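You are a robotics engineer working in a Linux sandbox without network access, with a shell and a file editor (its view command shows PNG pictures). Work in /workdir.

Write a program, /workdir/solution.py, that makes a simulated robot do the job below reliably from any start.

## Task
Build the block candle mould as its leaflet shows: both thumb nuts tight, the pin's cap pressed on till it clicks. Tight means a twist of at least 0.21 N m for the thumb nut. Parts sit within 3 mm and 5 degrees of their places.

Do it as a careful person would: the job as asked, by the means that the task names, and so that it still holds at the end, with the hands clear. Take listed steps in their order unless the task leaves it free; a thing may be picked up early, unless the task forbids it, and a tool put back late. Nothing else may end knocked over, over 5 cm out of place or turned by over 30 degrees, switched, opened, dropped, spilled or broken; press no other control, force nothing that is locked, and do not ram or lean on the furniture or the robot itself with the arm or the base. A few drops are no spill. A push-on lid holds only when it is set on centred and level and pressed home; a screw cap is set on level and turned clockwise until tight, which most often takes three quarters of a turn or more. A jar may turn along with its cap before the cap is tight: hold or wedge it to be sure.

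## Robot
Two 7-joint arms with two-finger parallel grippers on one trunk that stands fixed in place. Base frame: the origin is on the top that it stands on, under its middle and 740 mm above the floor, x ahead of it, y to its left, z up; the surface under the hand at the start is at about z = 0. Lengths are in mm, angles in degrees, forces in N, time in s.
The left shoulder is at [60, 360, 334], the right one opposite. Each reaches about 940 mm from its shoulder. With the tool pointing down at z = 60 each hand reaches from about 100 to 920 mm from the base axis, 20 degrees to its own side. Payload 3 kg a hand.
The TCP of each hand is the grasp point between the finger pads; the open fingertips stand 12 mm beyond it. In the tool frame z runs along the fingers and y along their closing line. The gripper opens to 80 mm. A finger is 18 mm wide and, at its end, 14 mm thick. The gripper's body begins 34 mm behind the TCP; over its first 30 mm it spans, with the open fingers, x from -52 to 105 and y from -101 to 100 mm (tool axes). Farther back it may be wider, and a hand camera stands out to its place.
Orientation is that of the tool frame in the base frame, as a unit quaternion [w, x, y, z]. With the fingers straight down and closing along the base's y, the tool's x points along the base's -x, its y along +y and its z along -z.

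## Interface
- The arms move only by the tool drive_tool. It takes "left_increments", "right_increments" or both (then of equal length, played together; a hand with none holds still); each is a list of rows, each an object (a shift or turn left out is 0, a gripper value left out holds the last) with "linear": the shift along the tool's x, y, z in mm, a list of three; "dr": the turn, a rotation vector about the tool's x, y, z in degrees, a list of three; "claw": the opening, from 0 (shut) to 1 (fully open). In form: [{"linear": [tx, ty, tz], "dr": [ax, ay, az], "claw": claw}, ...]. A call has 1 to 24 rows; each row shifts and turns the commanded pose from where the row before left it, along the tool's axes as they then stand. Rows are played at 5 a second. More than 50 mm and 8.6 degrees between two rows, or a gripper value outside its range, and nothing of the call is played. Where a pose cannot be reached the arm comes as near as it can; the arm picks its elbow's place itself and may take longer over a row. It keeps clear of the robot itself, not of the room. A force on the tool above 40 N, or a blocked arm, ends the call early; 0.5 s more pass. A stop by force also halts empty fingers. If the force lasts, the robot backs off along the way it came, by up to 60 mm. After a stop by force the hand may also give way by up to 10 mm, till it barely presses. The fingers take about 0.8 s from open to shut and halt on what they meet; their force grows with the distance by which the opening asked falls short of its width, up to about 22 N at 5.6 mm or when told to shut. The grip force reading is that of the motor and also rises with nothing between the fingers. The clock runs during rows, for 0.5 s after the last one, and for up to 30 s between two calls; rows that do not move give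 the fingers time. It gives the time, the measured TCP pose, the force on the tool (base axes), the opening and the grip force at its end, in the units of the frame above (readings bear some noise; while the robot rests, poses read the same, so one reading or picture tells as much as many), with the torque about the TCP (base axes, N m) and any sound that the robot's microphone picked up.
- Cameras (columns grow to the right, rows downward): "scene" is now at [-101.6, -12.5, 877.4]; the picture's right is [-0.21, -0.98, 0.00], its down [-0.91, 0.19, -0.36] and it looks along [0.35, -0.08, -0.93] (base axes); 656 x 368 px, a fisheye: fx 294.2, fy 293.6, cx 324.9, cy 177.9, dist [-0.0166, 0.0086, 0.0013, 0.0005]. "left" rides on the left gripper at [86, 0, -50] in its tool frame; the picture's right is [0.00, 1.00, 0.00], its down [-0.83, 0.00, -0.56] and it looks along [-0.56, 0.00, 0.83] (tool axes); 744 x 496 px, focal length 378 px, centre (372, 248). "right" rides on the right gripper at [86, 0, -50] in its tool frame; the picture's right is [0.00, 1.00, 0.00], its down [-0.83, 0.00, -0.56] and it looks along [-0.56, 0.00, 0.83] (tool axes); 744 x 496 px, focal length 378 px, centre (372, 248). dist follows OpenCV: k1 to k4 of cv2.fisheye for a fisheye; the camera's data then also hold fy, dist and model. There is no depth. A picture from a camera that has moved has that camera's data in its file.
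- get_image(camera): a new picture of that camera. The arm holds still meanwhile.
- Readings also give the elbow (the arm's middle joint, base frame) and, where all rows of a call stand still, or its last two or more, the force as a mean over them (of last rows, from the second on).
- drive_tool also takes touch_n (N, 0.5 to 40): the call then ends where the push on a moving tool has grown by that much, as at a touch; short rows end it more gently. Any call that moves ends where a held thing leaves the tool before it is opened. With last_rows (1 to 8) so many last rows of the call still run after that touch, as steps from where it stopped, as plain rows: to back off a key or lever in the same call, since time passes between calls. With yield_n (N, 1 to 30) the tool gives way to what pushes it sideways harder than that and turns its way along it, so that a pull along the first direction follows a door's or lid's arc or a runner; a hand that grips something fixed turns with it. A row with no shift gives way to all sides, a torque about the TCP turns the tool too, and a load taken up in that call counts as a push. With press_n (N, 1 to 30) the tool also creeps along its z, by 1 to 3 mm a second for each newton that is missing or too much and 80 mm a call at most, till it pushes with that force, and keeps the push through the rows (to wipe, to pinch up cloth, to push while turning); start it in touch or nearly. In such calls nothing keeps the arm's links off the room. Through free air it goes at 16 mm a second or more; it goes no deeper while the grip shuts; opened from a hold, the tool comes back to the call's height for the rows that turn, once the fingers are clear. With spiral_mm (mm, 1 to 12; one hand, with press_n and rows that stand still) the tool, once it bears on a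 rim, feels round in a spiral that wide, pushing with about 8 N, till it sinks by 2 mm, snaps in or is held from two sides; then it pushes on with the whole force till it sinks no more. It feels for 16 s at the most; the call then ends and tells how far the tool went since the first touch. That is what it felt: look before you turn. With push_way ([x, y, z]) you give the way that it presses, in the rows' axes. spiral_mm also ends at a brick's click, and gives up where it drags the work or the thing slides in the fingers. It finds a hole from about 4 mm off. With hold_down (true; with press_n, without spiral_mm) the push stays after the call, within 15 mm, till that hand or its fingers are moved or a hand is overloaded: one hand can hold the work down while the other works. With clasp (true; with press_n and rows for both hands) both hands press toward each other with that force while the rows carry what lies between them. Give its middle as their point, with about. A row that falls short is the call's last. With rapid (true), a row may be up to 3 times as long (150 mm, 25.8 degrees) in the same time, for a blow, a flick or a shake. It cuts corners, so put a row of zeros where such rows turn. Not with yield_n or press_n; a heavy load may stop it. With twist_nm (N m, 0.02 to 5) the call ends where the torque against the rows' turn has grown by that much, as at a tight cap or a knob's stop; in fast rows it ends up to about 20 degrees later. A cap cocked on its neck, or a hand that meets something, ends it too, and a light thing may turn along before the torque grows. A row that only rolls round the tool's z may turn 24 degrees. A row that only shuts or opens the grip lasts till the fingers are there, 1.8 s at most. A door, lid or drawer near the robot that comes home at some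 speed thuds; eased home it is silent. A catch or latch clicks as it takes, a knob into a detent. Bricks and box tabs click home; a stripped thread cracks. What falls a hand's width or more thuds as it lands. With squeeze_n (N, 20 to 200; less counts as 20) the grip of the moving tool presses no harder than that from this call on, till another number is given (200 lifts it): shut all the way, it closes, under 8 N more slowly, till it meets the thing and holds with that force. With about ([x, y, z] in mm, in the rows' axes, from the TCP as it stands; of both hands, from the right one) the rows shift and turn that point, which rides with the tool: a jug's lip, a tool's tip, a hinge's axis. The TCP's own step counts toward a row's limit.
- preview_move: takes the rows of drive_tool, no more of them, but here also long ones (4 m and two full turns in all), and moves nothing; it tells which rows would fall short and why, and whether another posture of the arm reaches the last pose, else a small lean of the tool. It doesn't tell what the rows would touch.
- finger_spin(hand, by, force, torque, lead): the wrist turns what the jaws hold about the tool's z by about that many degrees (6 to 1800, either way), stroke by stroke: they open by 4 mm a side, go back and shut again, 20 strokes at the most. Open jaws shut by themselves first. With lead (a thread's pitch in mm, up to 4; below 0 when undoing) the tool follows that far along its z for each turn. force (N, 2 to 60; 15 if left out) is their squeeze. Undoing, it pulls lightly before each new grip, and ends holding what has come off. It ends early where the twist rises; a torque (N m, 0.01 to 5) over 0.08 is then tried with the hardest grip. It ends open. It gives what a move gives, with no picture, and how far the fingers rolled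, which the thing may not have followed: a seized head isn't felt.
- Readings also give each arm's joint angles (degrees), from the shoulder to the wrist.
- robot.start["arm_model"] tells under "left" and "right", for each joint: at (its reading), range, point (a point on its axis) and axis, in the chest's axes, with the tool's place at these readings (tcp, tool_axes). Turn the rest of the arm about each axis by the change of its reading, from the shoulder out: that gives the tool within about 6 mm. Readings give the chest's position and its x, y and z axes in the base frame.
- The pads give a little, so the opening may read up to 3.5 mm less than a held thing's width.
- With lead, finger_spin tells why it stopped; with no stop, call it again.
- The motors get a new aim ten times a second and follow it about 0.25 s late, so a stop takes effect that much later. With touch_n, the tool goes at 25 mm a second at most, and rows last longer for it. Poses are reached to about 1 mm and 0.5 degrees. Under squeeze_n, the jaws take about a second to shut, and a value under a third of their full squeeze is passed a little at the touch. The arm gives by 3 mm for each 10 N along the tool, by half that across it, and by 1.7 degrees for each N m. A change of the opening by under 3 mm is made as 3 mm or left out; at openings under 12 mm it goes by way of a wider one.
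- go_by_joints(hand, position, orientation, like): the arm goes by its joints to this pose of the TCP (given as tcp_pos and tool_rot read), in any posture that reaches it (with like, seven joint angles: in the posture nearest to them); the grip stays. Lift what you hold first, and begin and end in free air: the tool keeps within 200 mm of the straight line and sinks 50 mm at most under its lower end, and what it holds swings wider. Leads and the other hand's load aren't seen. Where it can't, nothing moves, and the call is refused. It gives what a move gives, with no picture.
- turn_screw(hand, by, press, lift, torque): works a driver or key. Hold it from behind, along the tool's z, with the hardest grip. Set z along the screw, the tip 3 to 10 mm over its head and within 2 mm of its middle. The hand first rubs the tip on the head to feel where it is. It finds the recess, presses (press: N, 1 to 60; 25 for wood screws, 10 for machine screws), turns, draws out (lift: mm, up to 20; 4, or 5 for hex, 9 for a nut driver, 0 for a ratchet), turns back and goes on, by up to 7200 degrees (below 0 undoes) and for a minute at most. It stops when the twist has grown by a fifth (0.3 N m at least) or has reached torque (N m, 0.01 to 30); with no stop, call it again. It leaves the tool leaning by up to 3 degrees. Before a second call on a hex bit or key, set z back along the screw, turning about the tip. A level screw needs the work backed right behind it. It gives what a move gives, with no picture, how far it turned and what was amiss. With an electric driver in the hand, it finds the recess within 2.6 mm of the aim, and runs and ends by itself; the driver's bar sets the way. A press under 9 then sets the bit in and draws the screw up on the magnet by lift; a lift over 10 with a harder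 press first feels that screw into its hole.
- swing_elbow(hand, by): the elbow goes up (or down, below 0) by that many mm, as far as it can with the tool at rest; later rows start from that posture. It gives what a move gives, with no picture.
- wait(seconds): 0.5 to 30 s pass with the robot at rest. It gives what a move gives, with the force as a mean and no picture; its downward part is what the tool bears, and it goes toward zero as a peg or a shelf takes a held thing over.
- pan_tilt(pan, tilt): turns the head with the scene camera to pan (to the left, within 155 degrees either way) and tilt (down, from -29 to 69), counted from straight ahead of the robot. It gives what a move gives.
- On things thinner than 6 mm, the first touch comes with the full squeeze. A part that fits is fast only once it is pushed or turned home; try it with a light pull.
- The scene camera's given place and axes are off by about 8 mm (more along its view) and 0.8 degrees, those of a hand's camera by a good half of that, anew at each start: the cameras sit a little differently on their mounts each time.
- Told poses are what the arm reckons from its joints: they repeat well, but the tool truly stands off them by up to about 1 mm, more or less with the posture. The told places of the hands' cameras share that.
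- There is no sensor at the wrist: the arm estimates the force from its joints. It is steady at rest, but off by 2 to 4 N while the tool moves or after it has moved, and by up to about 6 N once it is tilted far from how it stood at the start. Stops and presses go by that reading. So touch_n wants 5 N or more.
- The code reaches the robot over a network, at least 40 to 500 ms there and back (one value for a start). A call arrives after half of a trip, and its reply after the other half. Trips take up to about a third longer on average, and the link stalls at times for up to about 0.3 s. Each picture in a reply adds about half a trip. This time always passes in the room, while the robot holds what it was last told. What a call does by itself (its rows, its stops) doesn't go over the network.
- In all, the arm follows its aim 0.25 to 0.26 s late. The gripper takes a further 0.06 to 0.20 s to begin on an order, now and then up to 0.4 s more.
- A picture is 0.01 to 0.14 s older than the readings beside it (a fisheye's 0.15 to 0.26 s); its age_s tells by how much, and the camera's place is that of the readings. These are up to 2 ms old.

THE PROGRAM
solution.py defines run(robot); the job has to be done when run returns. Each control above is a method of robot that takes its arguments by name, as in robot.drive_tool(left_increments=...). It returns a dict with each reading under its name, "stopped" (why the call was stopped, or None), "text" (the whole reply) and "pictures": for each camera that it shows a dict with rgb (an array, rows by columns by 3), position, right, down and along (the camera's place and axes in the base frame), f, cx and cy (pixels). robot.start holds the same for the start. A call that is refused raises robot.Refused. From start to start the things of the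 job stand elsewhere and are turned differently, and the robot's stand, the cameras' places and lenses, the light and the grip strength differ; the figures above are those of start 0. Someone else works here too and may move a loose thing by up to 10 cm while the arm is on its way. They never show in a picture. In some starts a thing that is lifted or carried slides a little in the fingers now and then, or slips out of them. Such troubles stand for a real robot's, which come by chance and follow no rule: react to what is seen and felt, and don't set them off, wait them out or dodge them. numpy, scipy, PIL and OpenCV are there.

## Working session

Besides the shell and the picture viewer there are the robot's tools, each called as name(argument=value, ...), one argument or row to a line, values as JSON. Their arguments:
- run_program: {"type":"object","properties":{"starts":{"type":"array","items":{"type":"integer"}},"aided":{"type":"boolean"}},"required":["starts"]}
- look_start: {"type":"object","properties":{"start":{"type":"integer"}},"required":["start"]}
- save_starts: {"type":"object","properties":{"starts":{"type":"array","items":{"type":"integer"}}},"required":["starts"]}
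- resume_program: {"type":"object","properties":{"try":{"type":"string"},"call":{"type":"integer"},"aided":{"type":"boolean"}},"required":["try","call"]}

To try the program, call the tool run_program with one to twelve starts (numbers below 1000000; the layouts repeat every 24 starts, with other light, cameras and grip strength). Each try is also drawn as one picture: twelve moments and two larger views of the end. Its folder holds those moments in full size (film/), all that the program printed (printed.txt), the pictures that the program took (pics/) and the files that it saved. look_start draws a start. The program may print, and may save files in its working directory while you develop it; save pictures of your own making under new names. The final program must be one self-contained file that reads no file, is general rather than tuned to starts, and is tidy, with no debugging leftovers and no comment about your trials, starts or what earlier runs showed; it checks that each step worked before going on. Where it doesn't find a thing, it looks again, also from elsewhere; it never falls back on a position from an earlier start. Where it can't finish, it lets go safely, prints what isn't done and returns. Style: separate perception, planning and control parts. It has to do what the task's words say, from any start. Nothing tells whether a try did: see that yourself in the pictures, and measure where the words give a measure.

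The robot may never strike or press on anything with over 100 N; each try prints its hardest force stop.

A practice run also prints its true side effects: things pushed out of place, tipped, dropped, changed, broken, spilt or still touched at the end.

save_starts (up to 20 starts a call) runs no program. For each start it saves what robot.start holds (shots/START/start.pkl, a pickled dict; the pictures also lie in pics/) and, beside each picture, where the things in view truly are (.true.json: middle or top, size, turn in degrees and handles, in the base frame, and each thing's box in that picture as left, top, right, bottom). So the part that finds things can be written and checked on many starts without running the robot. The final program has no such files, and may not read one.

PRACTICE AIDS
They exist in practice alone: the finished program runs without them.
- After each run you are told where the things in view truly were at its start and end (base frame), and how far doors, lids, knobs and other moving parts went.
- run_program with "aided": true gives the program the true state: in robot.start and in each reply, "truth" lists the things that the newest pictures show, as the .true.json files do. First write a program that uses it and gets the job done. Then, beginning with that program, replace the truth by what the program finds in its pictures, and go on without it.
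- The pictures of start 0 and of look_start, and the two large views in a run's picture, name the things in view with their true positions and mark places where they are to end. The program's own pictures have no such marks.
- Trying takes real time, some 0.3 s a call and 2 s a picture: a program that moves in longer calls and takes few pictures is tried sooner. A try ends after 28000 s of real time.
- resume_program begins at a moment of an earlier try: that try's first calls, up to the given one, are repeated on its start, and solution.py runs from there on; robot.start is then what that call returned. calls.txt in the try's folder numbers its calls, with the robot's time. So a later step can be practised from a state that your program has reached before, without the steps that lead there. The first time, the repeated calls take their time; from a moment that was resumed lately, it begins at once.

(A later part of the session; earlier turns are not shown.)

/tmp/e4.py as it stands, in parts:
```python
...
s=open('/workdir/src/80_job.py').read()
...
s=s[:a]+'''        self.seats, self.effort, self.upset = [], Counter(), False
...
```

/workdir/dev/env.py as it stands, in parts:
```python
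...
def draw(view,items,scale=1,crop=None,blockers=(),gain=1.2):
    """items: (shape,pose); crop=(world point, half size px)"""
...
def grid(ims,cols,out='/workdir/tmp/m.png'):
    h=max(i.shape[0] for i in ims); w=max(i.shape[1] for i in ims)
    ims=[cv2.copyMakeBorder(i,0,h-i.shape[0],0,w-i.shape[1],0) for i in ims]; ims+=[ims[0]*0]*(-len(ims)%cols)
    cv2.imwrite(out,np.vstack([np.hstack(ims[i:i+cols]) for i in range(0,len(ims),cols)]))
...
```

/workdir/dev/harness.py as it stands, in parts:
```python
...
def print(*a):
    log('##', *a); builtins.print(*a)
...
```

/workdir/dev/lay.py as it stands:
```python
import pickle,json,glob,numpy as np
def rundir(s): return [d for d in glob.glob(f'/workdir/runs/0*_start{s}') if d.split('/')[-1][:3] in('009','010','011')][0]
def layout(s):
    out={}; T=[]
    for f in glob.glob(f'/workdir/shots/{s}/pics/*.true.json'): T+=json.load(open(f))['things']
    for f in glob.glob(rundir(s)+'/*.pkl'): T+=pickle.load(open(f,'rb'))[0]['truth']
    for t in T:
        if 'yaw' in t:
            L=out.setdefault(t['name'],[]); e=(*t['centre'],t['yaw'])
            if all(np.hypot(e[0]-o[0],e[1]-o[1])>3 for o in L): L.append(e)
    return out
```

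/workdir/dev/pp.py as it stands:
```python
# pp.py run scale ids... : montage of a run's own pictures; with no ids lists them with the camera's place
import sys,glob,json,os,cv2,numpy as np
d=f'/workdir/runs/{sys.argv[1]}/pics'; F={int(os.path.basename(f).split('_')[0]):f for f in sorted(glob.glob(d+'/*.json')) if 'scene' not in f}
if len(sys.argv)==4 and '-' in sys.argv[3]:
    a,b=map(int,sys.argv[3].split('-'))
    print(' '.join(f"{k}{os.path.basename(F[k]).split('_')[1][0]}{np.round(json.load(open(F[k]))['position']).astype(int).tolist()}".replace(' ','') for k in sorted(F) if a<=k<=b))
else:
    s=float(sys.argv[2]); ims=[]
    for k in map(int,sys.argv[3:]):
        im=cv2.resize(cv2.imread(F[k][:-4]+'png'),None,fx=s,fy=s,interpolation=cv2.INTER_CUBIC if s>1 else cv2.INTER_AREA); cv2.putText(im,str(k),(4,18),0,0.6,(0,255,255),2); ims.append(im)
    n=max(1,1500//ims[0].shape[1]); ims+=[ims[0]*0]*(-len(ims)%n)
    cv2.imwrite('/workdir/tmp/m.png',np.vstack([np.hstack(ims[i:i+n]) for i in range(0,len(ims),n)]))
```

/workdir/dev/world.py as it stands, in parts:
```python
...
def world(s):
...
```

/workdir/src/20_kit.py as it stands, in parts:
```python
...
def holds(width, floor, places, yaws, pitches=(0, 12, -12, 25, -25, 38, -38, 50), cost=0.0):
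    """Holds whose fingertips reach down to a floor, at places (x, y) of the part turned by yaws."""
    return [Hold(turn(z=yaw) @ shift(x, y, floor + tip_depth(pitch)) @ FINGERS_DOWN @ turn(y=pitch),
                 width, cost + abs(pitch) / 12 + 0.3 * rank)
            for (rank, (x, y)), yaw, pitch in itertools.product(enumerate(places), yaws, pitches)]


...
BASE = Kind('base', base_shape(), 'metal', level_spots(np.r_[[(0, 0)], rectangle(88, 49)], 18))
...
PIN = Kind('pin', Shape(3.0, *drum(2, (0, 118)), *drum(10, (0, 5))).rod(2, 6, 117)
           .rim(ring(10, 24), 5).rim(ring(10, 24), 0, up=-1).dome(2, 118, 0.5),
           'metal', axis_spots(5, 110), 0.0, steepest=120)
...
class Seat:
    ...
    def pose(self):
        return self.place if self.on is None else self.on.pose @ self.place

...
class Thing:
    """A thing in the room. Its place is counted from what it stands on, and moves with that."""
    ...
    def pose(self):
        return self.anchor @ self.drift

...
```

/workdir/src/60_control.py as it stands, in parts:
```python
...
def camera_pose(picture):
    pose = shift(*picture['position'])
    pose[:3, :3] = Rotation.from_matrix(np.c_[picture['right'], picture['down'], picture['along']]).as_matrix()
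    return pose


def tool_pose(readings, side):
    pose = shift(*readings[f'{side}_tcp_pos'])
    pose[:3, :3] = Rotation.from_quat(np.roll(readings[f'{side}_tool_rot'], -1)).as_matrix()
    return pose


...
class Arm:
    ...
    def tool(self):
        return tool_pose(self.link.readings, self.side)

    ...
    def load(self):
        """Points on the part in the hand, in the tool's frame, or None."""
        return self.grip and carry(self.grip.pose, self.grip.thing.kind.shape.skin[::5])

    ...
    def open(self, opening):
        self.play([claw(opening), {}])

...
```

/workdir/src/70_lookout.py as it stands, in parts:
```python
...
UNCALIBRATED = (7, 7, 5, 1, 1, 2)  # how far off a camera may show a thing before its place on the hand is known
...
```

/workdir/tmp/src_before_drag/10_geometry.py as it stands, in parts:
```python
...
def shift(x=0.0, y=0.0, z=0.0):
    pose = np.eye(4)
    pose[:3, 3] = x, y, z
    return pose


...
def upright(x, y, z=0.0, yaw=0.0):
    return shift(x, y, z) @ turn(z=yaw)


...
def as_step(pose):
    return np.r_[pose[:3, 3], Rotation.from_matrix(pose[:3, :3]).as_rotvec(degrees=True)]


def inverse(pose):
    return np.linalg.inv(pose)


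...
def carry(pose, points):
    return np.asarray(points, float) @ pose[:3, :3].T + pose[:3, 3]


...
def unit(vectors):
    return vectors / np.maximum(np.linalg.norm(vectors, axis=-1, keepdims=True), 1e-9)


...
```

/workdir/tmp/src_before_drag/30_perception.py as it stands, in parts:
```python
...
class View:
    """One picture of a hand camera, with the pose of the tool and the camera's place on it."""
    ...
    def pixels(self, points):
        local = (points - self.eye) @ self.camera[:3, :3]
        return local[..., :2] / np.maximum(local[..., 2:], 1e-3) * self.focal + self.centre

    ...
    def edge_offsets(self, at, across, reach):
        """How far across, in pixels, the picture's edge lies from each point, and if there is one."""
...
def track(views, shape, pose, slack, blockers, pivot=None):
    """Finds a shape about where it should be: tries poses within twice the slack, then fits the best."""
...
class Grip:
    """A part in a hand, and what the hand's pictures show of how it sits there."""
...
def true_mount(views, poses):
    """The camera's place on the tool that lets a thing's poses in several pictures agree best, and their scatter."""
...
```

View /workdir/tmp/m.png

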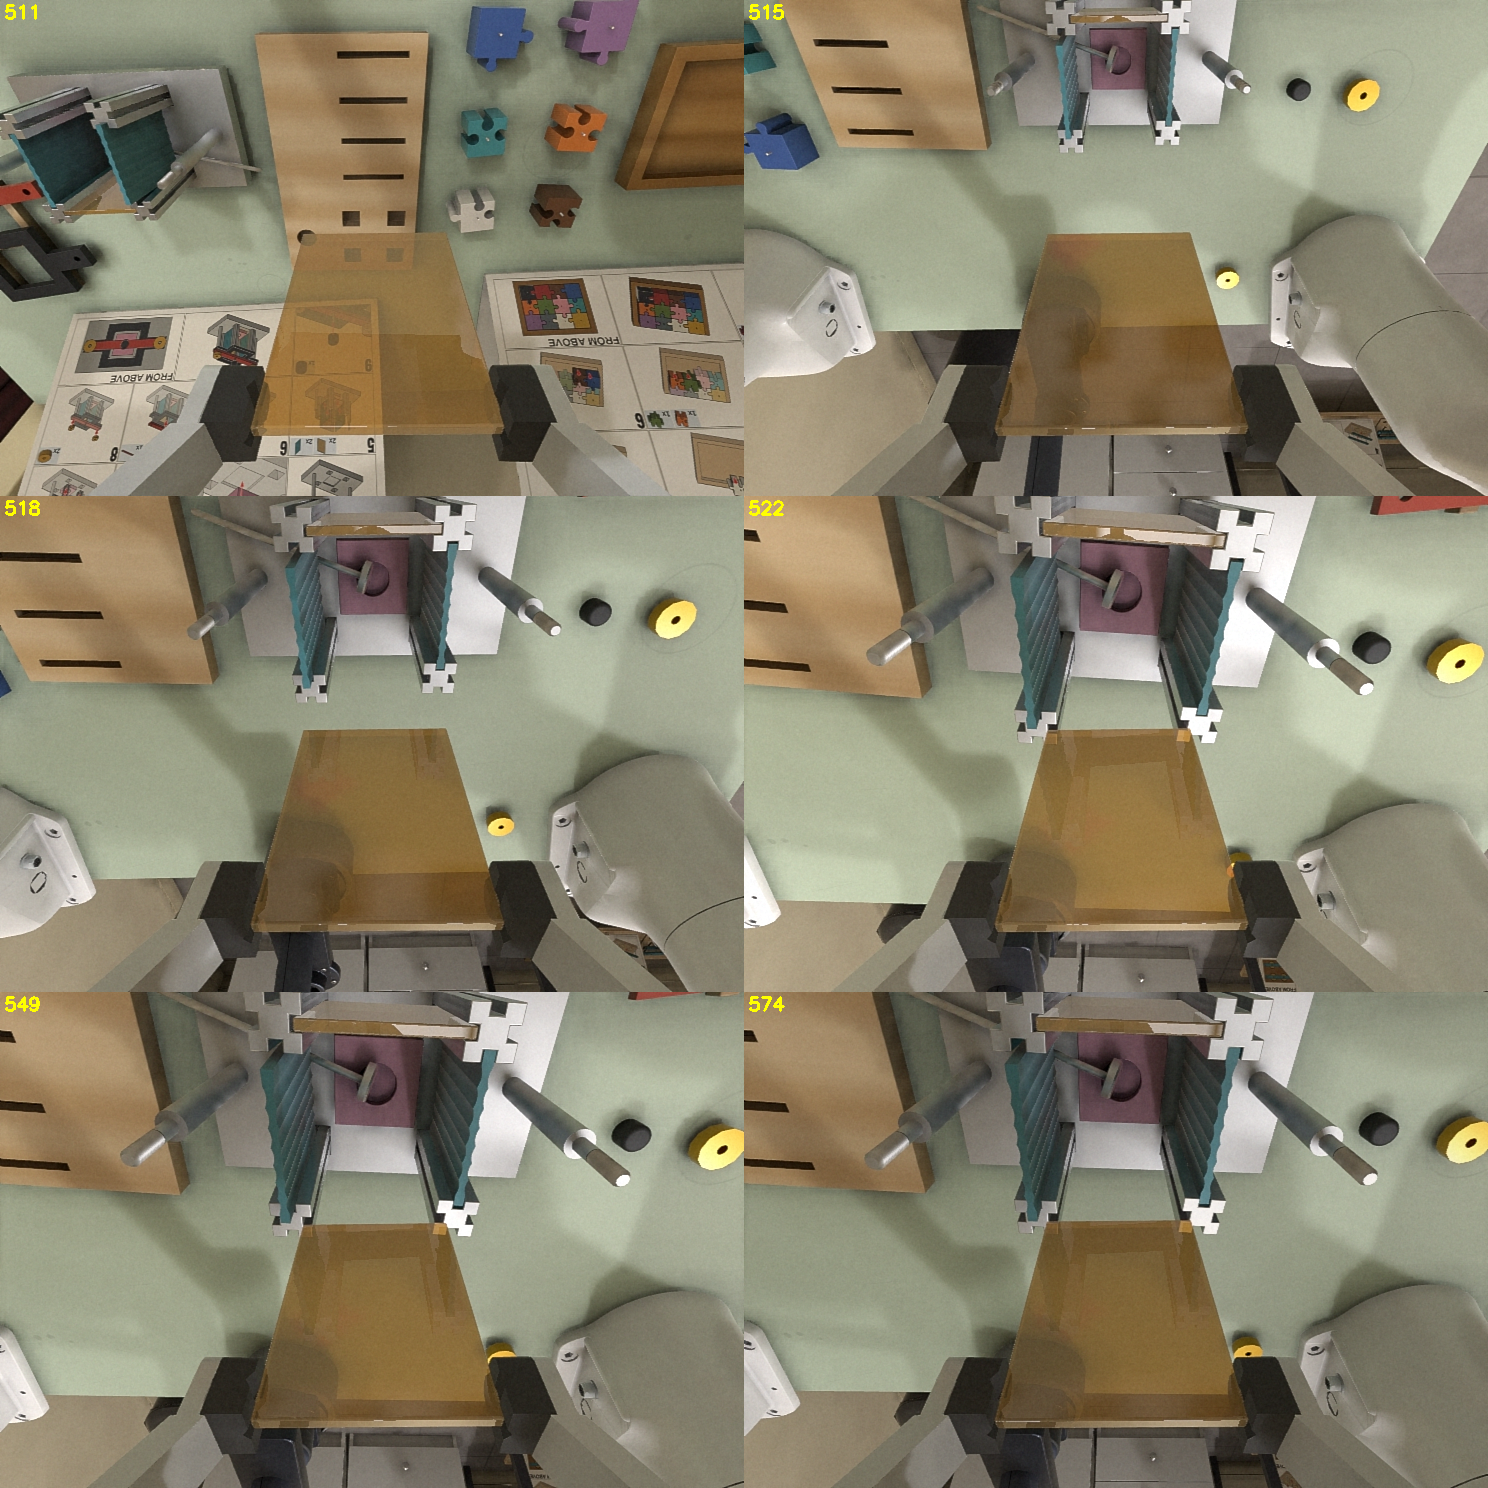

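```bash
cd /workdir; python3 dev/pp.py 043_start86 1 130-385
```

```text
132r[268,-80,417] 138r[436,152,381] 141r[437,154,232] 143r[437,152,192] 150r[435,151,382] 157r[272,-155,386] 160r[272,-153,258] 162r[271,-154,217] 164r[272,-155,207] 172r[271,-154,258] 174r[273,-155,385] 179r[377,171,381] 181r[376,170,210] 184r[376,171,170] 190r[377,169,381] 196r[253,-114,382] 198r[253,-115,217] 200r[252,-115,177] 202r[253,-115,168] 213r[254,-114,218] 215r[252,-115,381] 222r[417,255,381] 224r[416,254,211] 226r[417,255,171] 233r[416,254,381] 237r[427,-46,381] 239r[427,-47,218] 241r[427,-46,177] 243r[427,-48,168] 252r[427,-47,218] 254r[427,-46,382] 260r[373,120,382] 262r[373,122,211] 264r[373,120,171] 270r[373,120,381] 277r[183,-41,382] 279r[182,-41,217] 281r[182,-42,176] 283r[182,-41,167] 293r[182,-42,217] 295r[184,-40,382] 302r[324,123,382] 305r[324,123,211] 307r[323,122,170] 313r[324,124,382] 318r[181,-113,382] 320r[181,-114,217] 323r[180,-114,177] 325r[180,-113,168] 338r[181,-114,217] 341r[183,-114,381] 346r[409,143,382] 348r[409,144,204] 350r[408,144,165] 356r[410,144,381] 361r[304,-130,381] 363r[303,-130,298] 365r[303,-131,257] 367r[303,-131,248] 376r[304,-130,297] 379r[304,-130,381] 385r[357,-43,414]
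```

```bash
cd /workdir; python3 dev/pp.py 043_start86 0.5 172 174 198 215 239 254 279 295 320 341 346 363 376 379 385 403 415 417 439 455
```

```text
(no output)
```

View /workdir/tmp/m.png

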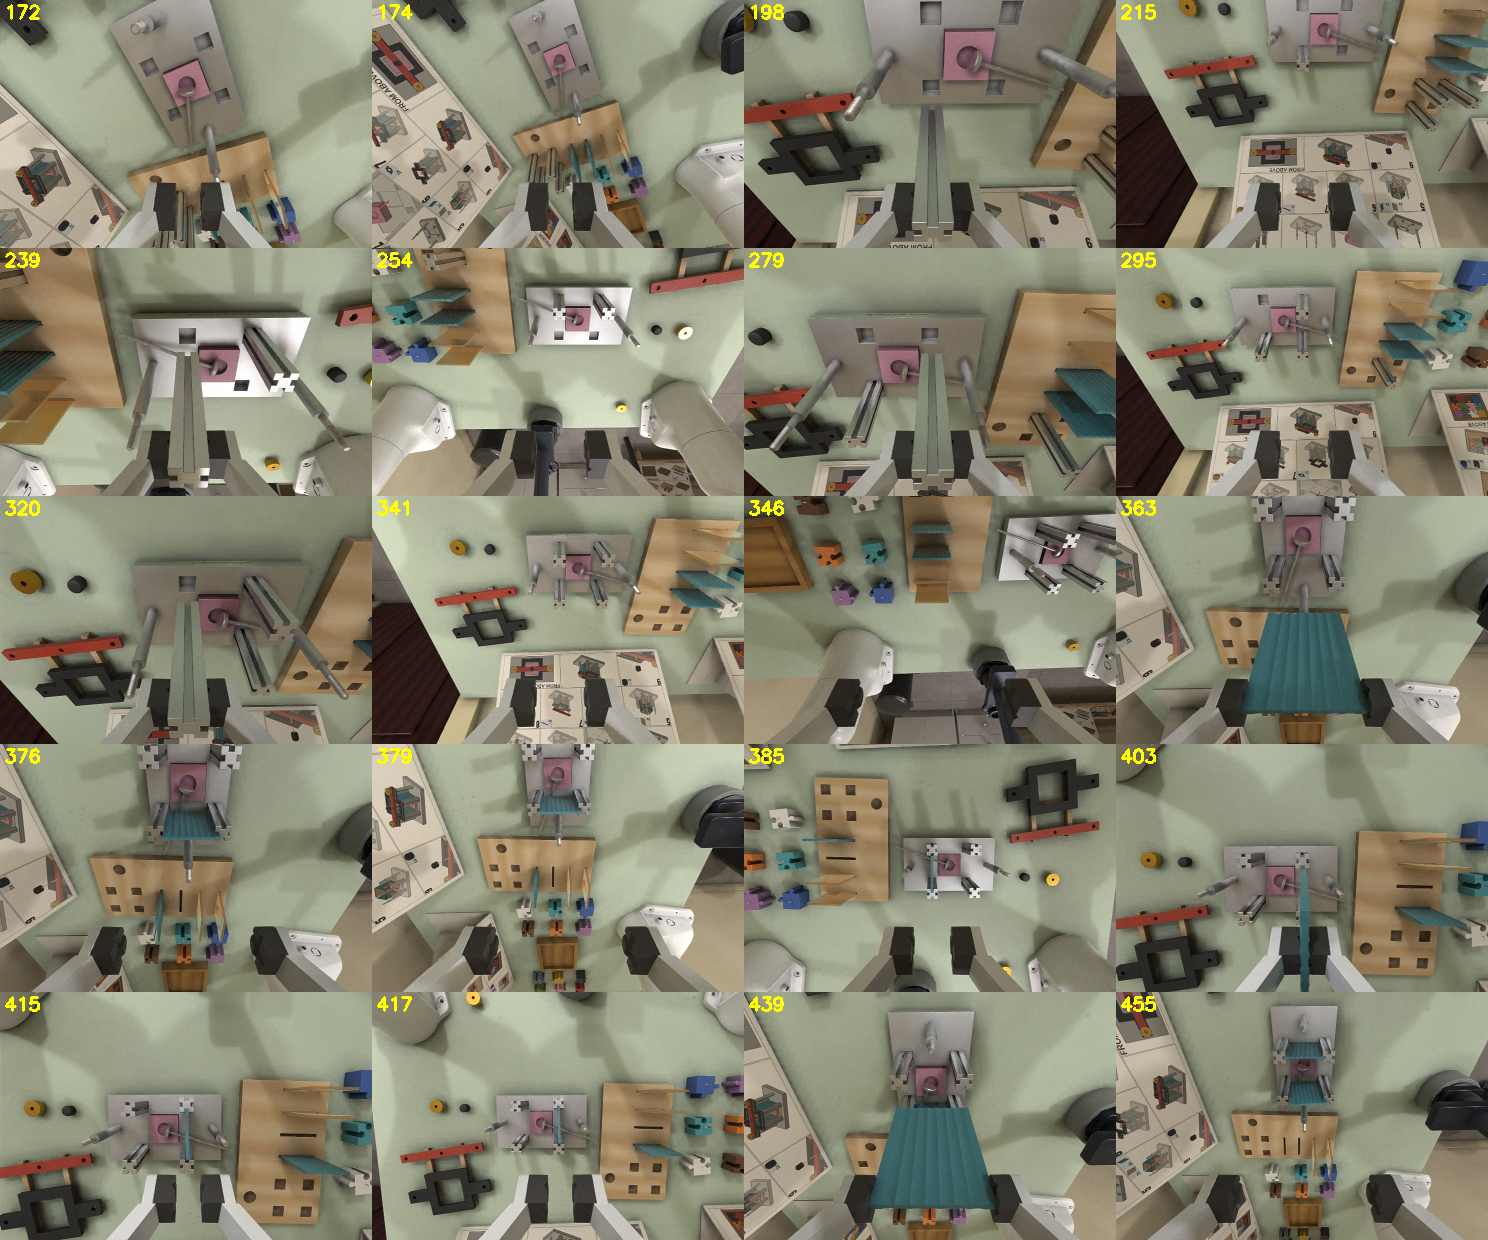

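```bash
cd /workdir; python3 dev/pp.py 043_start73 1 60-330; sed -n 155,170p runs/043_start86/calls.txt | tr '\n' ';'; python3 dev/pp.py 043_start86 1 150 160 164 172
```

```text
62r[84,-594,417] 73r[359,-438,418] 76r[359,-438,184] 78r[359,-439,144] 80r[359,-438,134] 92r[358,-437,185] 95r[360,-439,418] 101r[349,-183,382] 103r[347,-180,231] 105r[348,-183,191] 112r[349,-184,381] 117r[442,-351,381] 119r[442,-351,249] 121r[439,-353,216] 124r[439,-354,207] 137r[441,-351,248] 139r[442,-351,382] 143r[347,-431,600] 146r[347,-60,600] 149r[380,-412,400] 153r[310,-545,370] 156r[354,-263,370] 159r[208,-384,359] 163r[411,-548,370] 166r[446,-264,370] 169r[304,-391,359] 173r[502,-435,400] 177r[484,-348,370] 180r[380,-83,371] 183r[315,-261,359] 186r[509,-206,399] 190r[256,-199,400] 193r[309,-339,370] 197r[127,-120,370] 201r[367,-107,375] 206r[130,-412,401] 209r[246,-496,375] 212r[132,-414,400] 216r[133,-410,401] 220r[256,-628,400] 223r[112,-672,371] 226r[341,-502,370] 230r[341,-743,374] 234r[360,-722,371] 237r[513,-481,370] 240r[330,-534,359] 243r[490,-658,400] 251r[303,-539,429] 253r[303,-538,182] 255r[313,-472,136] 262r[302,-539,429] 268r[349,-501,275] 270r[350,-500,136] 272r[348,-504,100] 274r[348,-504,93] 284r[349,-502,137] 286r[348,-500,275] 294r[410,-78,381] 297r[410,-78,210] 299r[411,-78,170] 305r[410,-78,381] 309r[499,-473,381] 311r[498,-474,218] 314r[496,-469,176] 316r[496,-470,167]
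155 321.8 s get_image;156 325.1 s drive_tool;157 326.8 s drive_tool;158 328.8 s drive_tool;159 330.7 s drive_tool;160 333.5 s drive_tool;161 333.8 s get_image;162 338.0 s go_by_joints;163 341.0 s go_by_joints;164 342.0 s drive_tool;165 342.4 s preview_move;166 342.7 s get_image;167 347.0 s drive_tool;168 347.3 s get_image;169 350.3 s drive_tool;170 350.7 s get_image;
```

View /workdir/tmp/m.png

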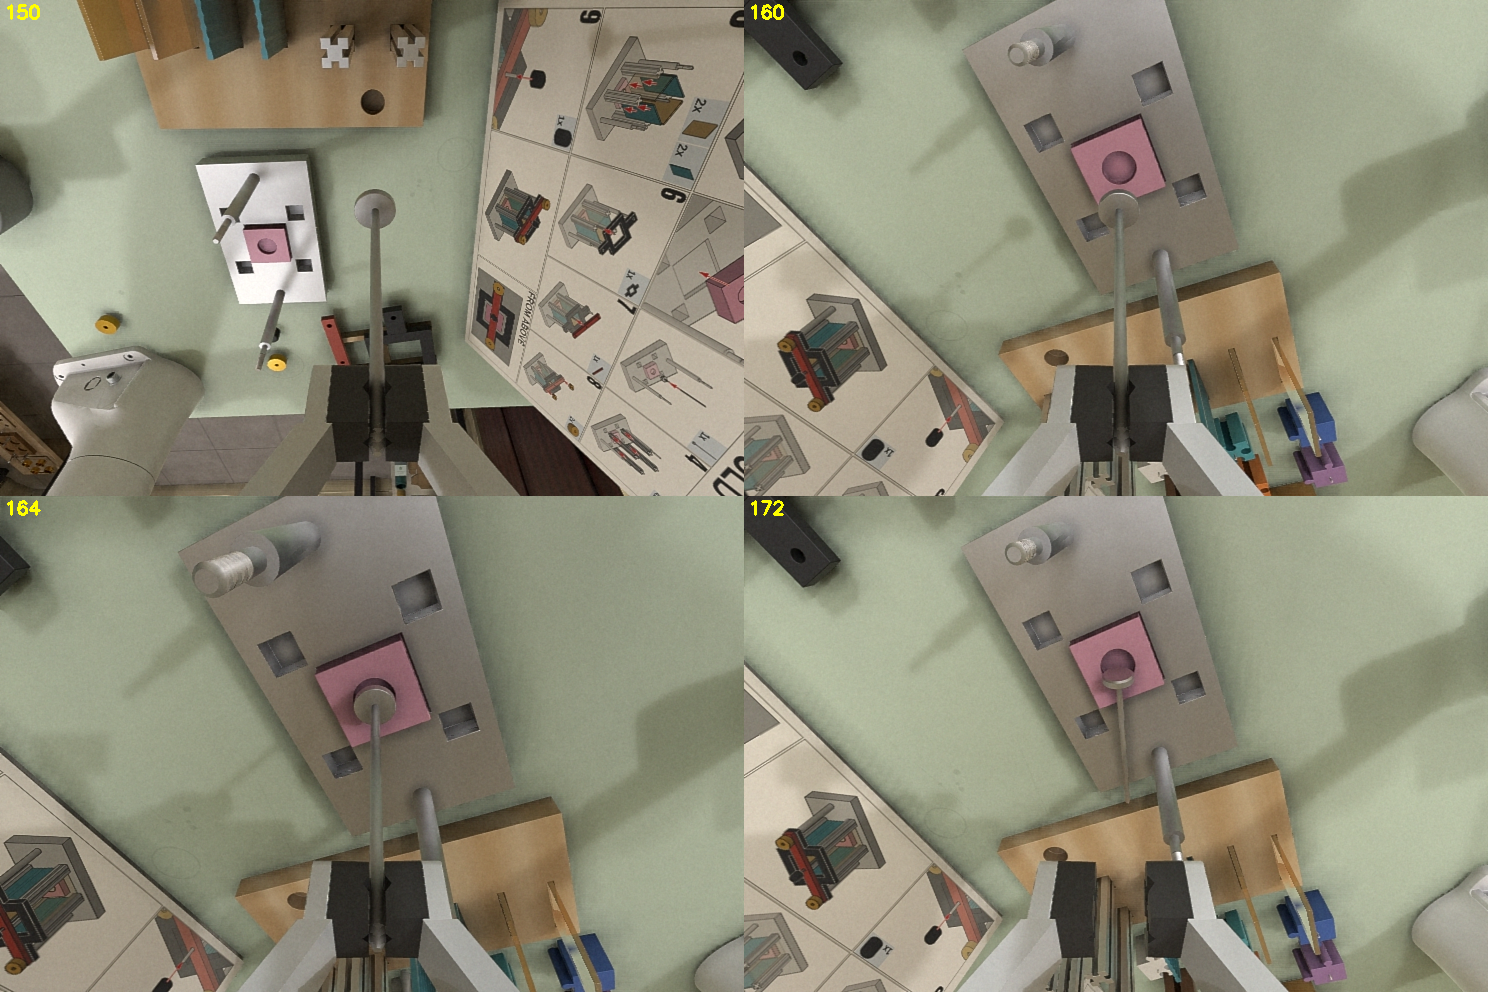

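```bash
cd /workdir; cat > dev/cm.py <<'E'
# cm.py run first_pic last_pic : the calls between two pictures
import sys,glob,os
d=f'/workdir/runs/{sys.argv[1]}'; P=sorted(int(os.path.basename(f).split('_')[0]) for f in glob.glob(d+'/pics/*.json')); P=[p for p in P if p]
C=[l.split() for l in open(d+'/calls.txt') if l[0].isdigit()]; I=[c for c in C if c[-1]=='get_image']; M={int(c[0]):p for c,p in zip(I,P)}
a,b=[next(k for k,p in M.items() if p==int(x)) for x in sys.argv[2:4]]
print(' | '.join(f"{c[0]} {c[1]} {c[-1][:5]}"+(f" pic{M[int(c[0])]}" if int(c[0]) in M else '') for c in C if a<=int(c[0])<=b))
E
python3 dev/cm.py 043_start86 160 174; python3 dev/cm.py 043_start73 119 139; python3 dev/pp.py 043_start73 1 112 119 124 137
```

```text
133 287.1 get_i pic160 | 134 290.2 drive | 135 290.5 get_i pic162 | 136 292.7 drive | 137 293.0 get_i pic164 | 138 295.1 drive | 139 296.6 drive | 140 298.4 drive | 141 299.9 drive | 142 301.7 drive | 143 303.6 drive | 144 303.9 get_i pic172 | 145 306.5 drive | 146 306.9 get_i pic174
97 166.6 get_i pic119 | 98 169.4 drive | 99 169.5 get_i pic121 | 100 171.5 drive | 101 171.6 get_i pic124 | 102 173.8 drive | 103 175.4 drive | 104 177.0 drive | 105 178.7 drive | 106 180.2 drive | 107 181.9 drive | 108 183.1 drive | 109 184.6 drive | 110 185.8 drive | 111 187.2 drive | 112 188.9 drive | 113 189.0 get_i pic137 | 114 191.2 drive | 115 191.3 get_i pic139
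```

View /workdir/tmp/m.png

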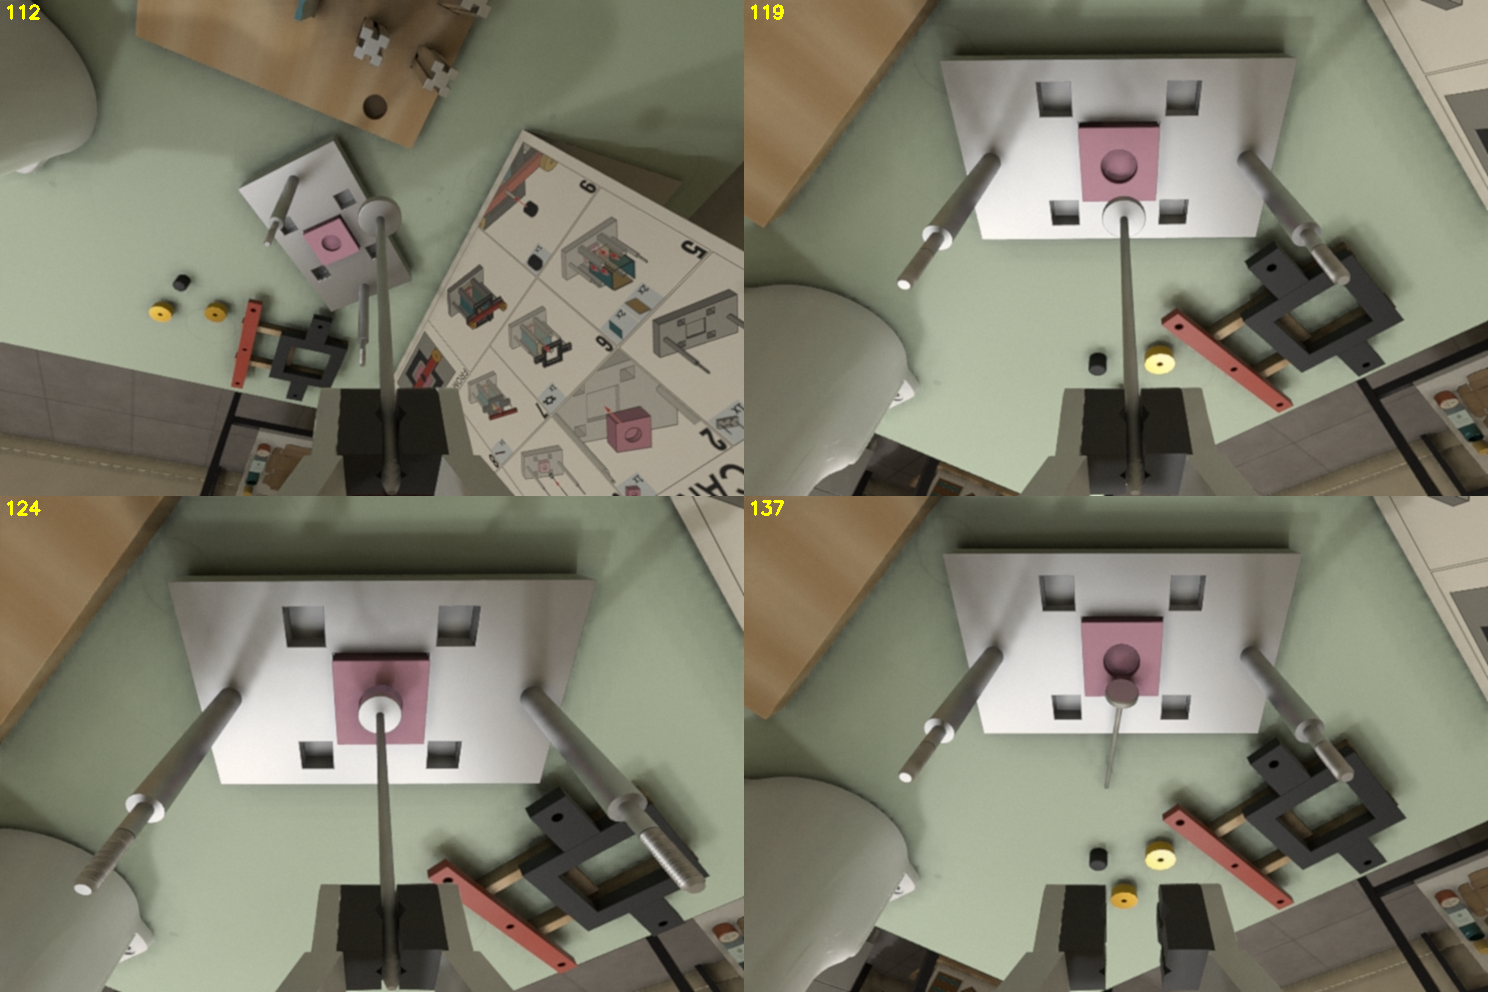

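```bash
cd /workdir; cat > solution.py <<'E'
import numpy as np
def run(robot):
    def show(tag, r):
        print(tag, r['right_tcp_pos'], 'F', r['right_wrist_force'], 'M', r['right_ft_torque'], 'w', r['right_gripper_width'], r.get('stopped'))
    def pic():
        r = robot.get_image(camera='right')
        print('   ', [(t['name'], {k: v for k, v in t.items() if k not in ('name', 'box')}) for t in r.get('truth', []) if 'pin' in t['name'] and 'cap' not in t['name'] or 'pad' in t['name']])
    show('start', robot.start); pic()
    show('open', robot.drive_tool(right_increments=[{'claw': 13 / 80}, {}])); pic()
    show('wait', robot.wait(seconds=1)); pic()
    show('up', robot.drive_tool(right_increments=[{'linear': [0, 0, -6]}] * 4)); pic()
E
```

```text
(no output)
```

resume_program(
  try="043_start86",
  call=140,
  aided=true,
)

```text
start 86: the program ran to its end; ended at 304 s after 7 calls; force stops 0; side effects: none; picture: runs/044_start86/film.png
truly, at the start (base frame, mm): mould base middle [304.0, -81.0, 69.0], turned -91.0 degrees; mould pad middle [447.0, -26.0, 7.0], turned 42.0 degrees; corner post middle [461.0, 165.0, 55.0], turned -93.0 degrees; corner post middle [459.0, 115.0, 55.0], turned -93.0 degrees; corner post middle [411.0, 168.0, 55.0], turned -93.0 degrees; corner post middle [409.0, 118.0, 55.0], turned -93.0 degrees; fluted mould wall middle [360.0, 145.0, 48.0], turned -93.0 degrees; fluted mould wall middle [322.0, 147.0, 48.0], turned -93.0 degrees; smooth mould wall middle [284.0, 149.0, 48.0], turned -93.0 degrees; smooth mould wall middle [246.0, 151.0, 48.0], turned -93.0 degrees; top frame middle [454.0, -288.0, 17.0], turned -82.0 degrees; centring bar middle [367.0, -299.0, 16.0], turned -82.0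 degrees; thumb nut middle [47.0, -212.0, 7.0], turned -95.0 degrees; thumb nut middle [266.0, -306.0, 7.0], turned 30.0 degrees; mould leaflet middle [640.0, -68.0, 133.0], turned -89.0 degrees; frame rest middle [428.0, -291.0, 6.0], turned -82.0 degrees
truly, at the end (base frame, mm): mould base middle [304.0, -81.0, 69.0], turned -91.0 degrees; mould pad middle [304.0, -81.0, 24.0], turned -91.0 degrees; wick pin middle [333.0, -26.0, 29.0], turned 59.0 degrees; corner post middle [461.0, 165.0, 55.0], turned -93.0 degrees; corner post middle [459.0, 115.0, 55.0], turned -93.0 degrees; corner post middle [411.0, 168.0, 55.0], turned -93.0 degrees; corner post middle [409.0, 118.0, 55.0], turned -93.0 degrees; fluted mould wall middle [360.0, 145.0, 48.0], turned -93.0 degrees; fluted mould wall middle [322.0, 147.0, 48.0], turned -93.0 degrees; smooth mould wall middle [284.0, 149.0, 48.0], turned -93.0 degrees; smooth mould wall middle [246.0, 151.0, 48.0], turned -93.0 degrees; top frame middle [454.0, -288.0, 17.0], turned -82.0 degrees; centring bar middle [367.0, -299.0, 16.0], turned -82.0 degrees; thumb nut middle [47.0, -212.0, 7.0], turned -95.0 degrees; thumb nut middle [266.0, -306.0, 7.0], turned 30.0 degrees; parts block middle [355.0, 119.0, 9.0], turned -93.0 degrees
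truly, parts that move: light switch rocker turns from -7 (shut) to 7 (open) degrees: 7 at the start, 7 to 7 on the way, 7 at the end
start [305.4, -77.7, 141.2] F [-1.4, -1.2, 2.1] M [0.15, -0.27, 0.06] w 4.1 stopped in row 3 (right hand): the force on the tool changed by as much as was asked; the commanded pose now lies on the row's line, as far along as the tool got
    [('mould pad', {'centre': [304.0, -81.0, 24.0], 'size': [46.0, 46.0, 14.0], 'yaw': -91.0, 'tilt': 0, 'foot_top_z': [17.0, 31.0]}), ('wick pin', {'centre': [304.0, -80.0, 89.0], 'size': [20.0, 20.0, 118.0], 'yaw': -113.0, 'tilt': 4, 'foot_top_z': [30.0, 149.0]})]
open [304.8, -78.6, 141.2] F [-0.5, -0.2, 1.0] M [-0.06, -0.07, 0.1] w 12.9 None
    [('mould pad', {'centre': [304.0, -81.0, 24.0], 'size': [46.0, 46.0, 14.0], 'yaw': -91.0, 'tilt': 0, 'foot_top_z': [17.0, 31.0]}), ('wick pin', {'centre': [333.0, -26.0, 29.0], 'size': [20.0, 20.0, 118.0], 'yaw': 59.0, 'tilt': 97, 'foot_top_z': [11.0, 47.0]})]
wait [304.8, -78.6, 141.2] F [-0.6, -0.2, 1.1] M [-0.05, -0.05, 0.1] w 12.9 None
    [('mould pad', {'centre': [304.0, -81.0, 24.0], 'size': [46.0, 46.0, 14.0], 'yaw': -91.0, 'tilt': 0, 'foot_top_z': [17.0, 31.0]}), ('wick pin', {'centre': [333.0, -26.0, 29.0], 'size': [20.0, 20.0, 118.0], 'yaw': 59.0, 'tilt': 97, 'foot_top_z': [11.0, 47.0]})]
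up [305.5, -77.0, 165.0] F [-0.7, -1.8, -3.2] M [0.05, -0.08, 0.05] w 12.9 None
    [('mould pad', {'centre': [304.0, -81.0, 24.0], 'size': [46.0, 46.0, 14.0], 'yaw': -91.0, 'tilt': 0, 'foot_top_z': [17.0, 31.0]}), ('wick pin', {'centre': [333.0, -26.0, 29.0], 'size': [20.0, 20.0, 118.0], 'yaw': 59.0, 'tilt': 97, 'foot_top_z': [11.0, 47.0]})]
```

```bash
cd /workdir; export OMP_NUM_THREADS=1; cat dev/env.py | head -50; cat > dev/rp.py <<'E'
# helpers to replay the pictures of a final (harness-free) run
exec(open('/workdir/dev/world.py').read()); import os
def log(*a): print(*a)
class Rec:
    def __init__(s,run,base):
        s.d=f'/workdir/runs/{run}/pics'; s.F={int(os.path.basename(f).split('_')[0]):f for f in sorted(glob.glob(s.d+'/*_right.json')+glob.glob(s.d+'/*_left.json'))}
        st=pickle.load(open('/workdir/shots/0/start.pkl','rb')); s.told=inverse(tool_pose(st,'right'))@camera_pose(st['pictures']['right']); s.mount={'right':s.told,'left':s.told}
        f=f'/workdir/tmp/mount_{run}.npy'
        if not os.path.exists(f):
            vs=[s.view(k) for k in sorted(s.F)[3:12]]; seen=[track([v],BASE.shape,base,UNCALIBRATED,()) for v in vs]; ok=[i for i,x in enumerate(seen) if x.support>0.6]
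            m,sc=true_mount([vs[i] for i in ok],[seen[i].pose for i in ok]); print('cal',len(ok),sc); np.save(f,m)
        s.mount['right']=np.load(f)
    def view(s,k,opening=30):
        f=s.F[k]; j=json.load(open(f)); j['rgb']=cv2.imread(f[:-4]+'png')[:,:,::-1]
        return View(j,camera_pose(j)@inverse(s.told),s.mount['right' if 'right' in f else 'left'],opening)
E
cat > tmp/d3.py <<'E'
exec(open('/workdir/dev/rp.py').read())
ims=[]
for run,base,pin,pre,post in (('043_start86',upright(304,-81,0,-91),None,(138,141,143),(150,157,160,162,164)),('043_start73',upright(382,-413,0,-43),None,(101,103,105),(112,117,119,121,124))):
    R=Rec(run,base); vs=[R.view(k,20) for k in pre]; tool=vs[-1].tool
    hold=PIN.holds[0]
    g=Grip('right',Thing(PIN,shift()),hold,inverse(hold.pose),4.1)
    for k in post:
        v=R.view(k,4.1); a=v.tool@inverse(hold.pose)
        f=track([v],PIN.shape,a,Grip.FIRM,(),v.tool); s=track([v],PIN.shape,a,Grip.SLID,(),v.tool)
        print(run,k,'firm',as_step(inverse(v.tool)@f.pose@hold.pose).round(2),round(f.support,2),f.points,'slid',as_step(inverse(v.tool)@s.pose@hold.pose).round(2),round(s.support,2))
    ims+=[draw(v,[(PIN.shape,f.pose)],5,(carry(f.pose,[0,0,z]),45)) for z in (5,112)]
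grid(ims,4)
E
python3 tmp/d3.py
```

```text
import glob,pickle,time,json,sys
for f in sorted(glob.glob('/workdir/src/*.py')): exec(compile(open(f).read(),f,'exec'))
exec(open('/workdir/dev/lay.py').read())
np.set_printoptions(linewidth=200,suppress=True,precision=2)
def cam_of(p):
    T=np.eye(4); T[:3,:3]=Rotation.from_matrix(np.c_[p['right'],p['down'],p['along']]).as_matrix(); T[:3,3]=p['position']; return T
NOM=shift(86,0,-50); NOM[:3,:3]=np.array([[0,1,0],[-.829,0,-.559],[-.559,0,.829]]).T
def mkview(r,corr=np.zeros(6),opening=80):
    p=list(r['pictures'].values())[0]; return View(p,cam_of(p)@inverse(NOM),NOM@nudge(corr),opening)
def draw(view,items,scale=1,crop=None,blockers=(),gain=1.2):
    """items: (shape,pose); crop=(world point, half size px)"""
    if crop is None: M=np.array([[scale,0,(scale-1)/2],[0,scale,(scale-1)/2]],float); size=(int(744*scale),int(496*scale))
    else:
        c=view.pixels(np.array(crop[0],float)); h=crop[1]; M=np.array([[scale,0,-(c[0]-h)*scale],[0,scale,-(c[1]-h)*scale]]); size=(int(2*h*scale),)*2
    im=cv2.warpAffine(np.clip(view.rgb[:,:,::-1]*gain,0,255).astype(np.uint8),M,size,flags=cv2.INTER_CUBIC)
    for (sh,pose),col in zip(items,itertools.cycle([(0,0,255),(0,255,0),(255,0,0),(0,255,255),(255,0,255)])):
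        P,_=view.outline(sh,pose,blockers)
        for p in view.pixels(carry(pose,P))@M[:,:2].T+M[:,2]: cv2.circle(im,(int(p[0]*16),int(p[1]*16)),12,col,-1,cv2.LINE_AA,4)
    return np.ascontiguousarray(im[::-1,::-1])
def grid(ims,cols,out='/workdir/tmp/m.png'):
    h=max(i.shape[0] for i in ims); w=max(i.shape[1] for i in ims)
    ims=[cv2.copyMakeBorder(i,0,h-i.shape[0],0,w-i.shape[1],0) for i in ims]; ims+=[ims[0]*0]*(-len(ims)%cols)
    cv2.imwrite(out,np.vstack([np.hstack(ims[i:i+cols]) for i in range(0,len(ims),cols)]))
def log(*a): pass
cal 9 0.26569841225925883
043_start86 150 firm [-0.01 -0.18 -0.03  0.   -0.   -0.  ] 0.71 94 slid [-0.61 -0.18  0.98 -0.01 -0.92 -0.  ] 0.87
043_start86 157 firm [-0.03 -0.02 -0.02  0.17 -0.01 -0.  ] 0.66 93 slid [-2.57 -0.13  1.22  0.03  0.24  0.  ] 0.84
043_start86 160 firm [ 0.02 -0.05 -0.01  0.22  0.02  0.  ] 0.56 93 slid [-0.8  -0.13  0.38  0.09 -0.54  0.  ] 0.77
043_start86 162 firm [-0.02 -0.09 -0.02  0.15 -0.   -0.  ] 0.58 93 slid [-2.95 -0.16  2.29  0.03  0.02  0.  ] 0.83
043_start86 164 firm [ 0.03 -0.23 -0.03 -0.06  0.03 -0.  ] 0.56 93 slid [-2.44 -0.19  1.19 -0.01  0.11  0.01] 0.82
cal 8 0.22242886355934458
043_start73 112 firm [-0.12 -0.82 -0.06 -0.02 -0.05 -0.01] 0.72 92 slid [-0.68 -0.65  2.53  0.07 -0.93  0.  ] 0.85
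043_start73 117 firm [-0.15 -0.58 -0.07  0.17 -0.06 -0.01] 0.78 91 slid [-1.14 -0.62  4.57  0.02 -1.31  0.  ] 0.96
043_start73 119 firm [-0.03 -0.66 -0.01  0.09 -0.01 -0.  ] 0.77 91 slid [-0.82 -0.63  0.95  0.06 -0.57  0.  ] 0.92
043_start73 121 firm [-0.15 -0.73 -0.07  0.06 -0.06 -0.02] 0.79 91 slid [-1.64 -0.61  7.12 -0.02 -1.77  0.02] 0.95
043_start73 124 firm [-0.16 -0.74 -0.07  0.02 -0.07 -0.02] 0.8 91 slid [-1.47 -0.6   2.96  0.07 -0.61  0.  ] 0.9
```

View /workdir/tmp/m.png

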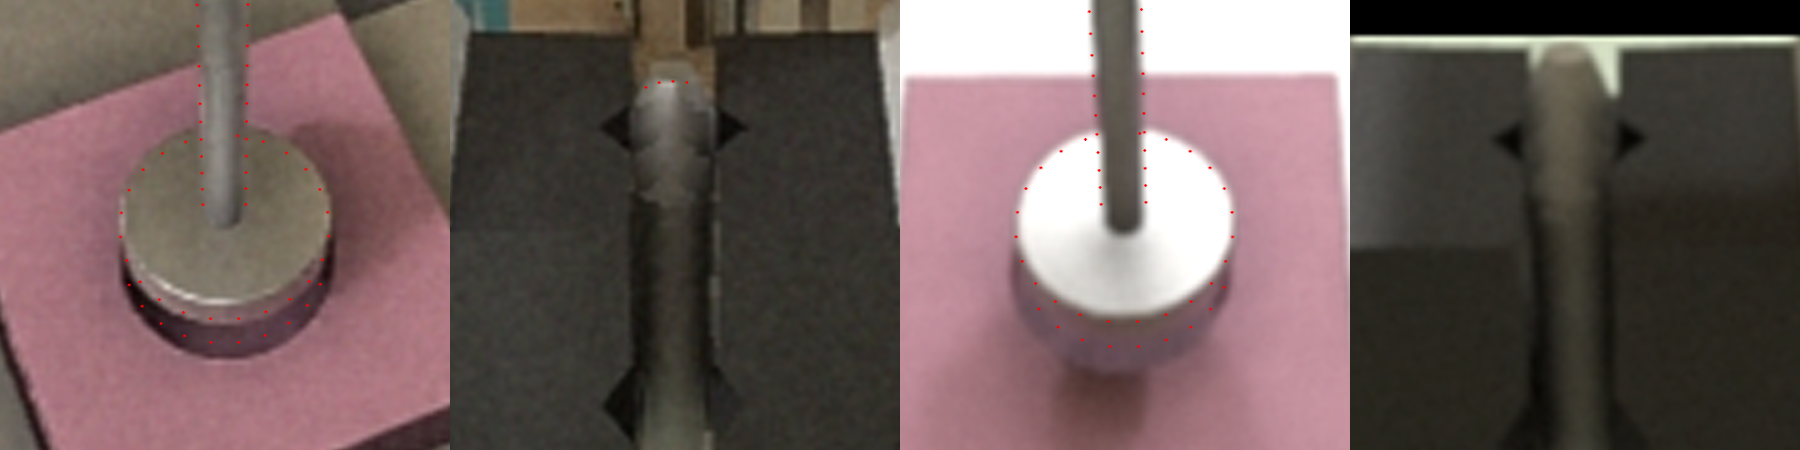

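```bash
cd /workdir; export OMP_NUM_THREADS=1; python3 dev/pp.py 043_start73 1 316-720; cat > tmp/d4.py <<'E'
exec(open('/workdir/dev/rp.py').read())
for run,base,ks in (('043_start86',upright(304,-81,0,-91),(150,157,160,164)),('043_start73',upright(382,-413,0,-43),(112,117,119,124))):
    R=Rec(run,base); hold=PIN.holds[0]
    for k in ks:
        v=R.view(k,4.1); p=track([v],PIN.shape,v.tool@inverse(hold.pose),(0.5,0.6,0.1,0.5,3,0.5),(),v.tool).pose; out=[]
        for z in (15,30,45,60,75,88):
            c=carry(p,[0,0,z]); y=v.tool[:3,1]; pts=np.array([c+2*y,c-2*y]); at=v.pixels(pts); ac=unit(at-at[::-1]); off,ok=v.edge_offsets(at,ac,3)
            out.append(round(2+off.sum()/2*4/np.linalg.norm(at[0]-at[1]),2))
        c=carry(p,[0,0,5]); pts=np.array([c+10*y,c-10*y]); at=v.pixels(pts); off,ok=v.edge_offsets(at,unit(at-at[::-1]),3)
        print(run,k,'rod r',np.array(out),'disc r',round(10+off.sum()/2*20/np.linalg.norm(at[0]-at[1]),2))
E
python3 tmp/d4.py
```

```text
316r[496,-470,167] 331r[347,-430,600] 335r[346,-60,600] 341r[371,-352,382] 343r[371,-352,217] 345r[370,-352,175] 347r[371,-353,167] 361r[347,-430,601] 364r[347,-60,600] 370r[374,-473,381] 372r[375,-473,218] 374r[376,-474,175] 376r[374,-475,167] 389r[347,-430,600] 392r[347,-60,601] 398r[496,-470,381] 401r[497,-470,216] 403r[496,-470,176] 405r[496,-471,166] 417r[347,-431,600] 420r[347,-60,601] 427r[496,-470,381] 429r[496,-469,216] 431r[496,-470,176] 433r[496,-471,167] 445r[347,-430,600] 448r[347,-60,600] 455r[497,-470,381] 457r[497,-470,216] 459r[498,-472,178] 469r[347,-431,600] 472r[346,-61,600] 476r[374,-353,388] 478r[373,-354,237] 481r[374,-354,196] 483r[373,-354,188] 490r[374,-354,238] 492r[373,-354,388] 499r[409,-127,381] 501r[409,-128,211] 503r[408,-128,170] 510r[409,-128,381] 514r[440,-299,382]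 516r[440,-299,218] 518r[440,-299,177] 520r[440,-299,165] 527r[440,-300,217] 529r[439,-300,381] 537l[150,-220,390] 540l[414,-108,390] 543l[234,-48,378] 547l[294,-241,419] 551l[301,-213,421] 554l[304,-210,421] 557l[333,-216,419] 562l[359,-139,397] 564l[360,-140,228] 566l[360,-140,188] 573l[359,-138,397] 577l[379,-446,412] 579l[380,-446,249] 581l[386,-465,193] 583l[386,-466,185] 592l[380,-445,249] 594l[380,-448,412] 602r[354,-249,381] 605r[353,-247,210] 607r[354,-247,170] 616r[347,-431,600] 619r[346,-60,601] 622r[356,-164,400] 625r[394,-310,370] 628r[235,-73,370] 632r[210,-261,359] 638r[360,-75,382] 640r[361,-75,211] 642r[360,-76,169] 648r[360,-76,381] 655r[322,-404,381] 657r[321,-404,216] 659r[322,-406,176] 661r[321,-406,167] 674r[322,-405,216] 676r[322,-405,381] 683r[232,-183,398] 685r[236,-182,220] 687r[234,-182,181] 693r[232,-183,398] 698r[302,-338,398] 700r[302,-338,316] 702r[302,-337,276] 704r[303,-337,267] 718r[302,-337,315] 720r[304,-338,398]
043_start86 150 rod r [1.77 1.92 2.05 1.95 2.06 2.03] disc r 9.76
043_start86 157 rod r [1.85 2.1  2.14 1.97 2.23 2.4 ] disc r 10.01
043_start86 160 rod r [2.69 1.37 1.52 2.08 1.99 1.92] disc r 9.7
043_start86 164 rod r [1.87 1.6  1.5  2.02 1.95 1.97] disc r 9.75
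043_start73 112 rod r [1.63 1.98 1.93 1.93 1.97 2.43] disc r 10.0
043_start73 117 rod r [1.83 1.93 1.94 2.06 1.95 1.95] disc r 9.58
043_start73 119 rod r [1.8  1.91 1.93 1.89 1.94 1.97] disc r 10.17
043_start73 124 rod r [1.78 1.85 1.86 1.91 1.94 1.95] disc r 9.68
```

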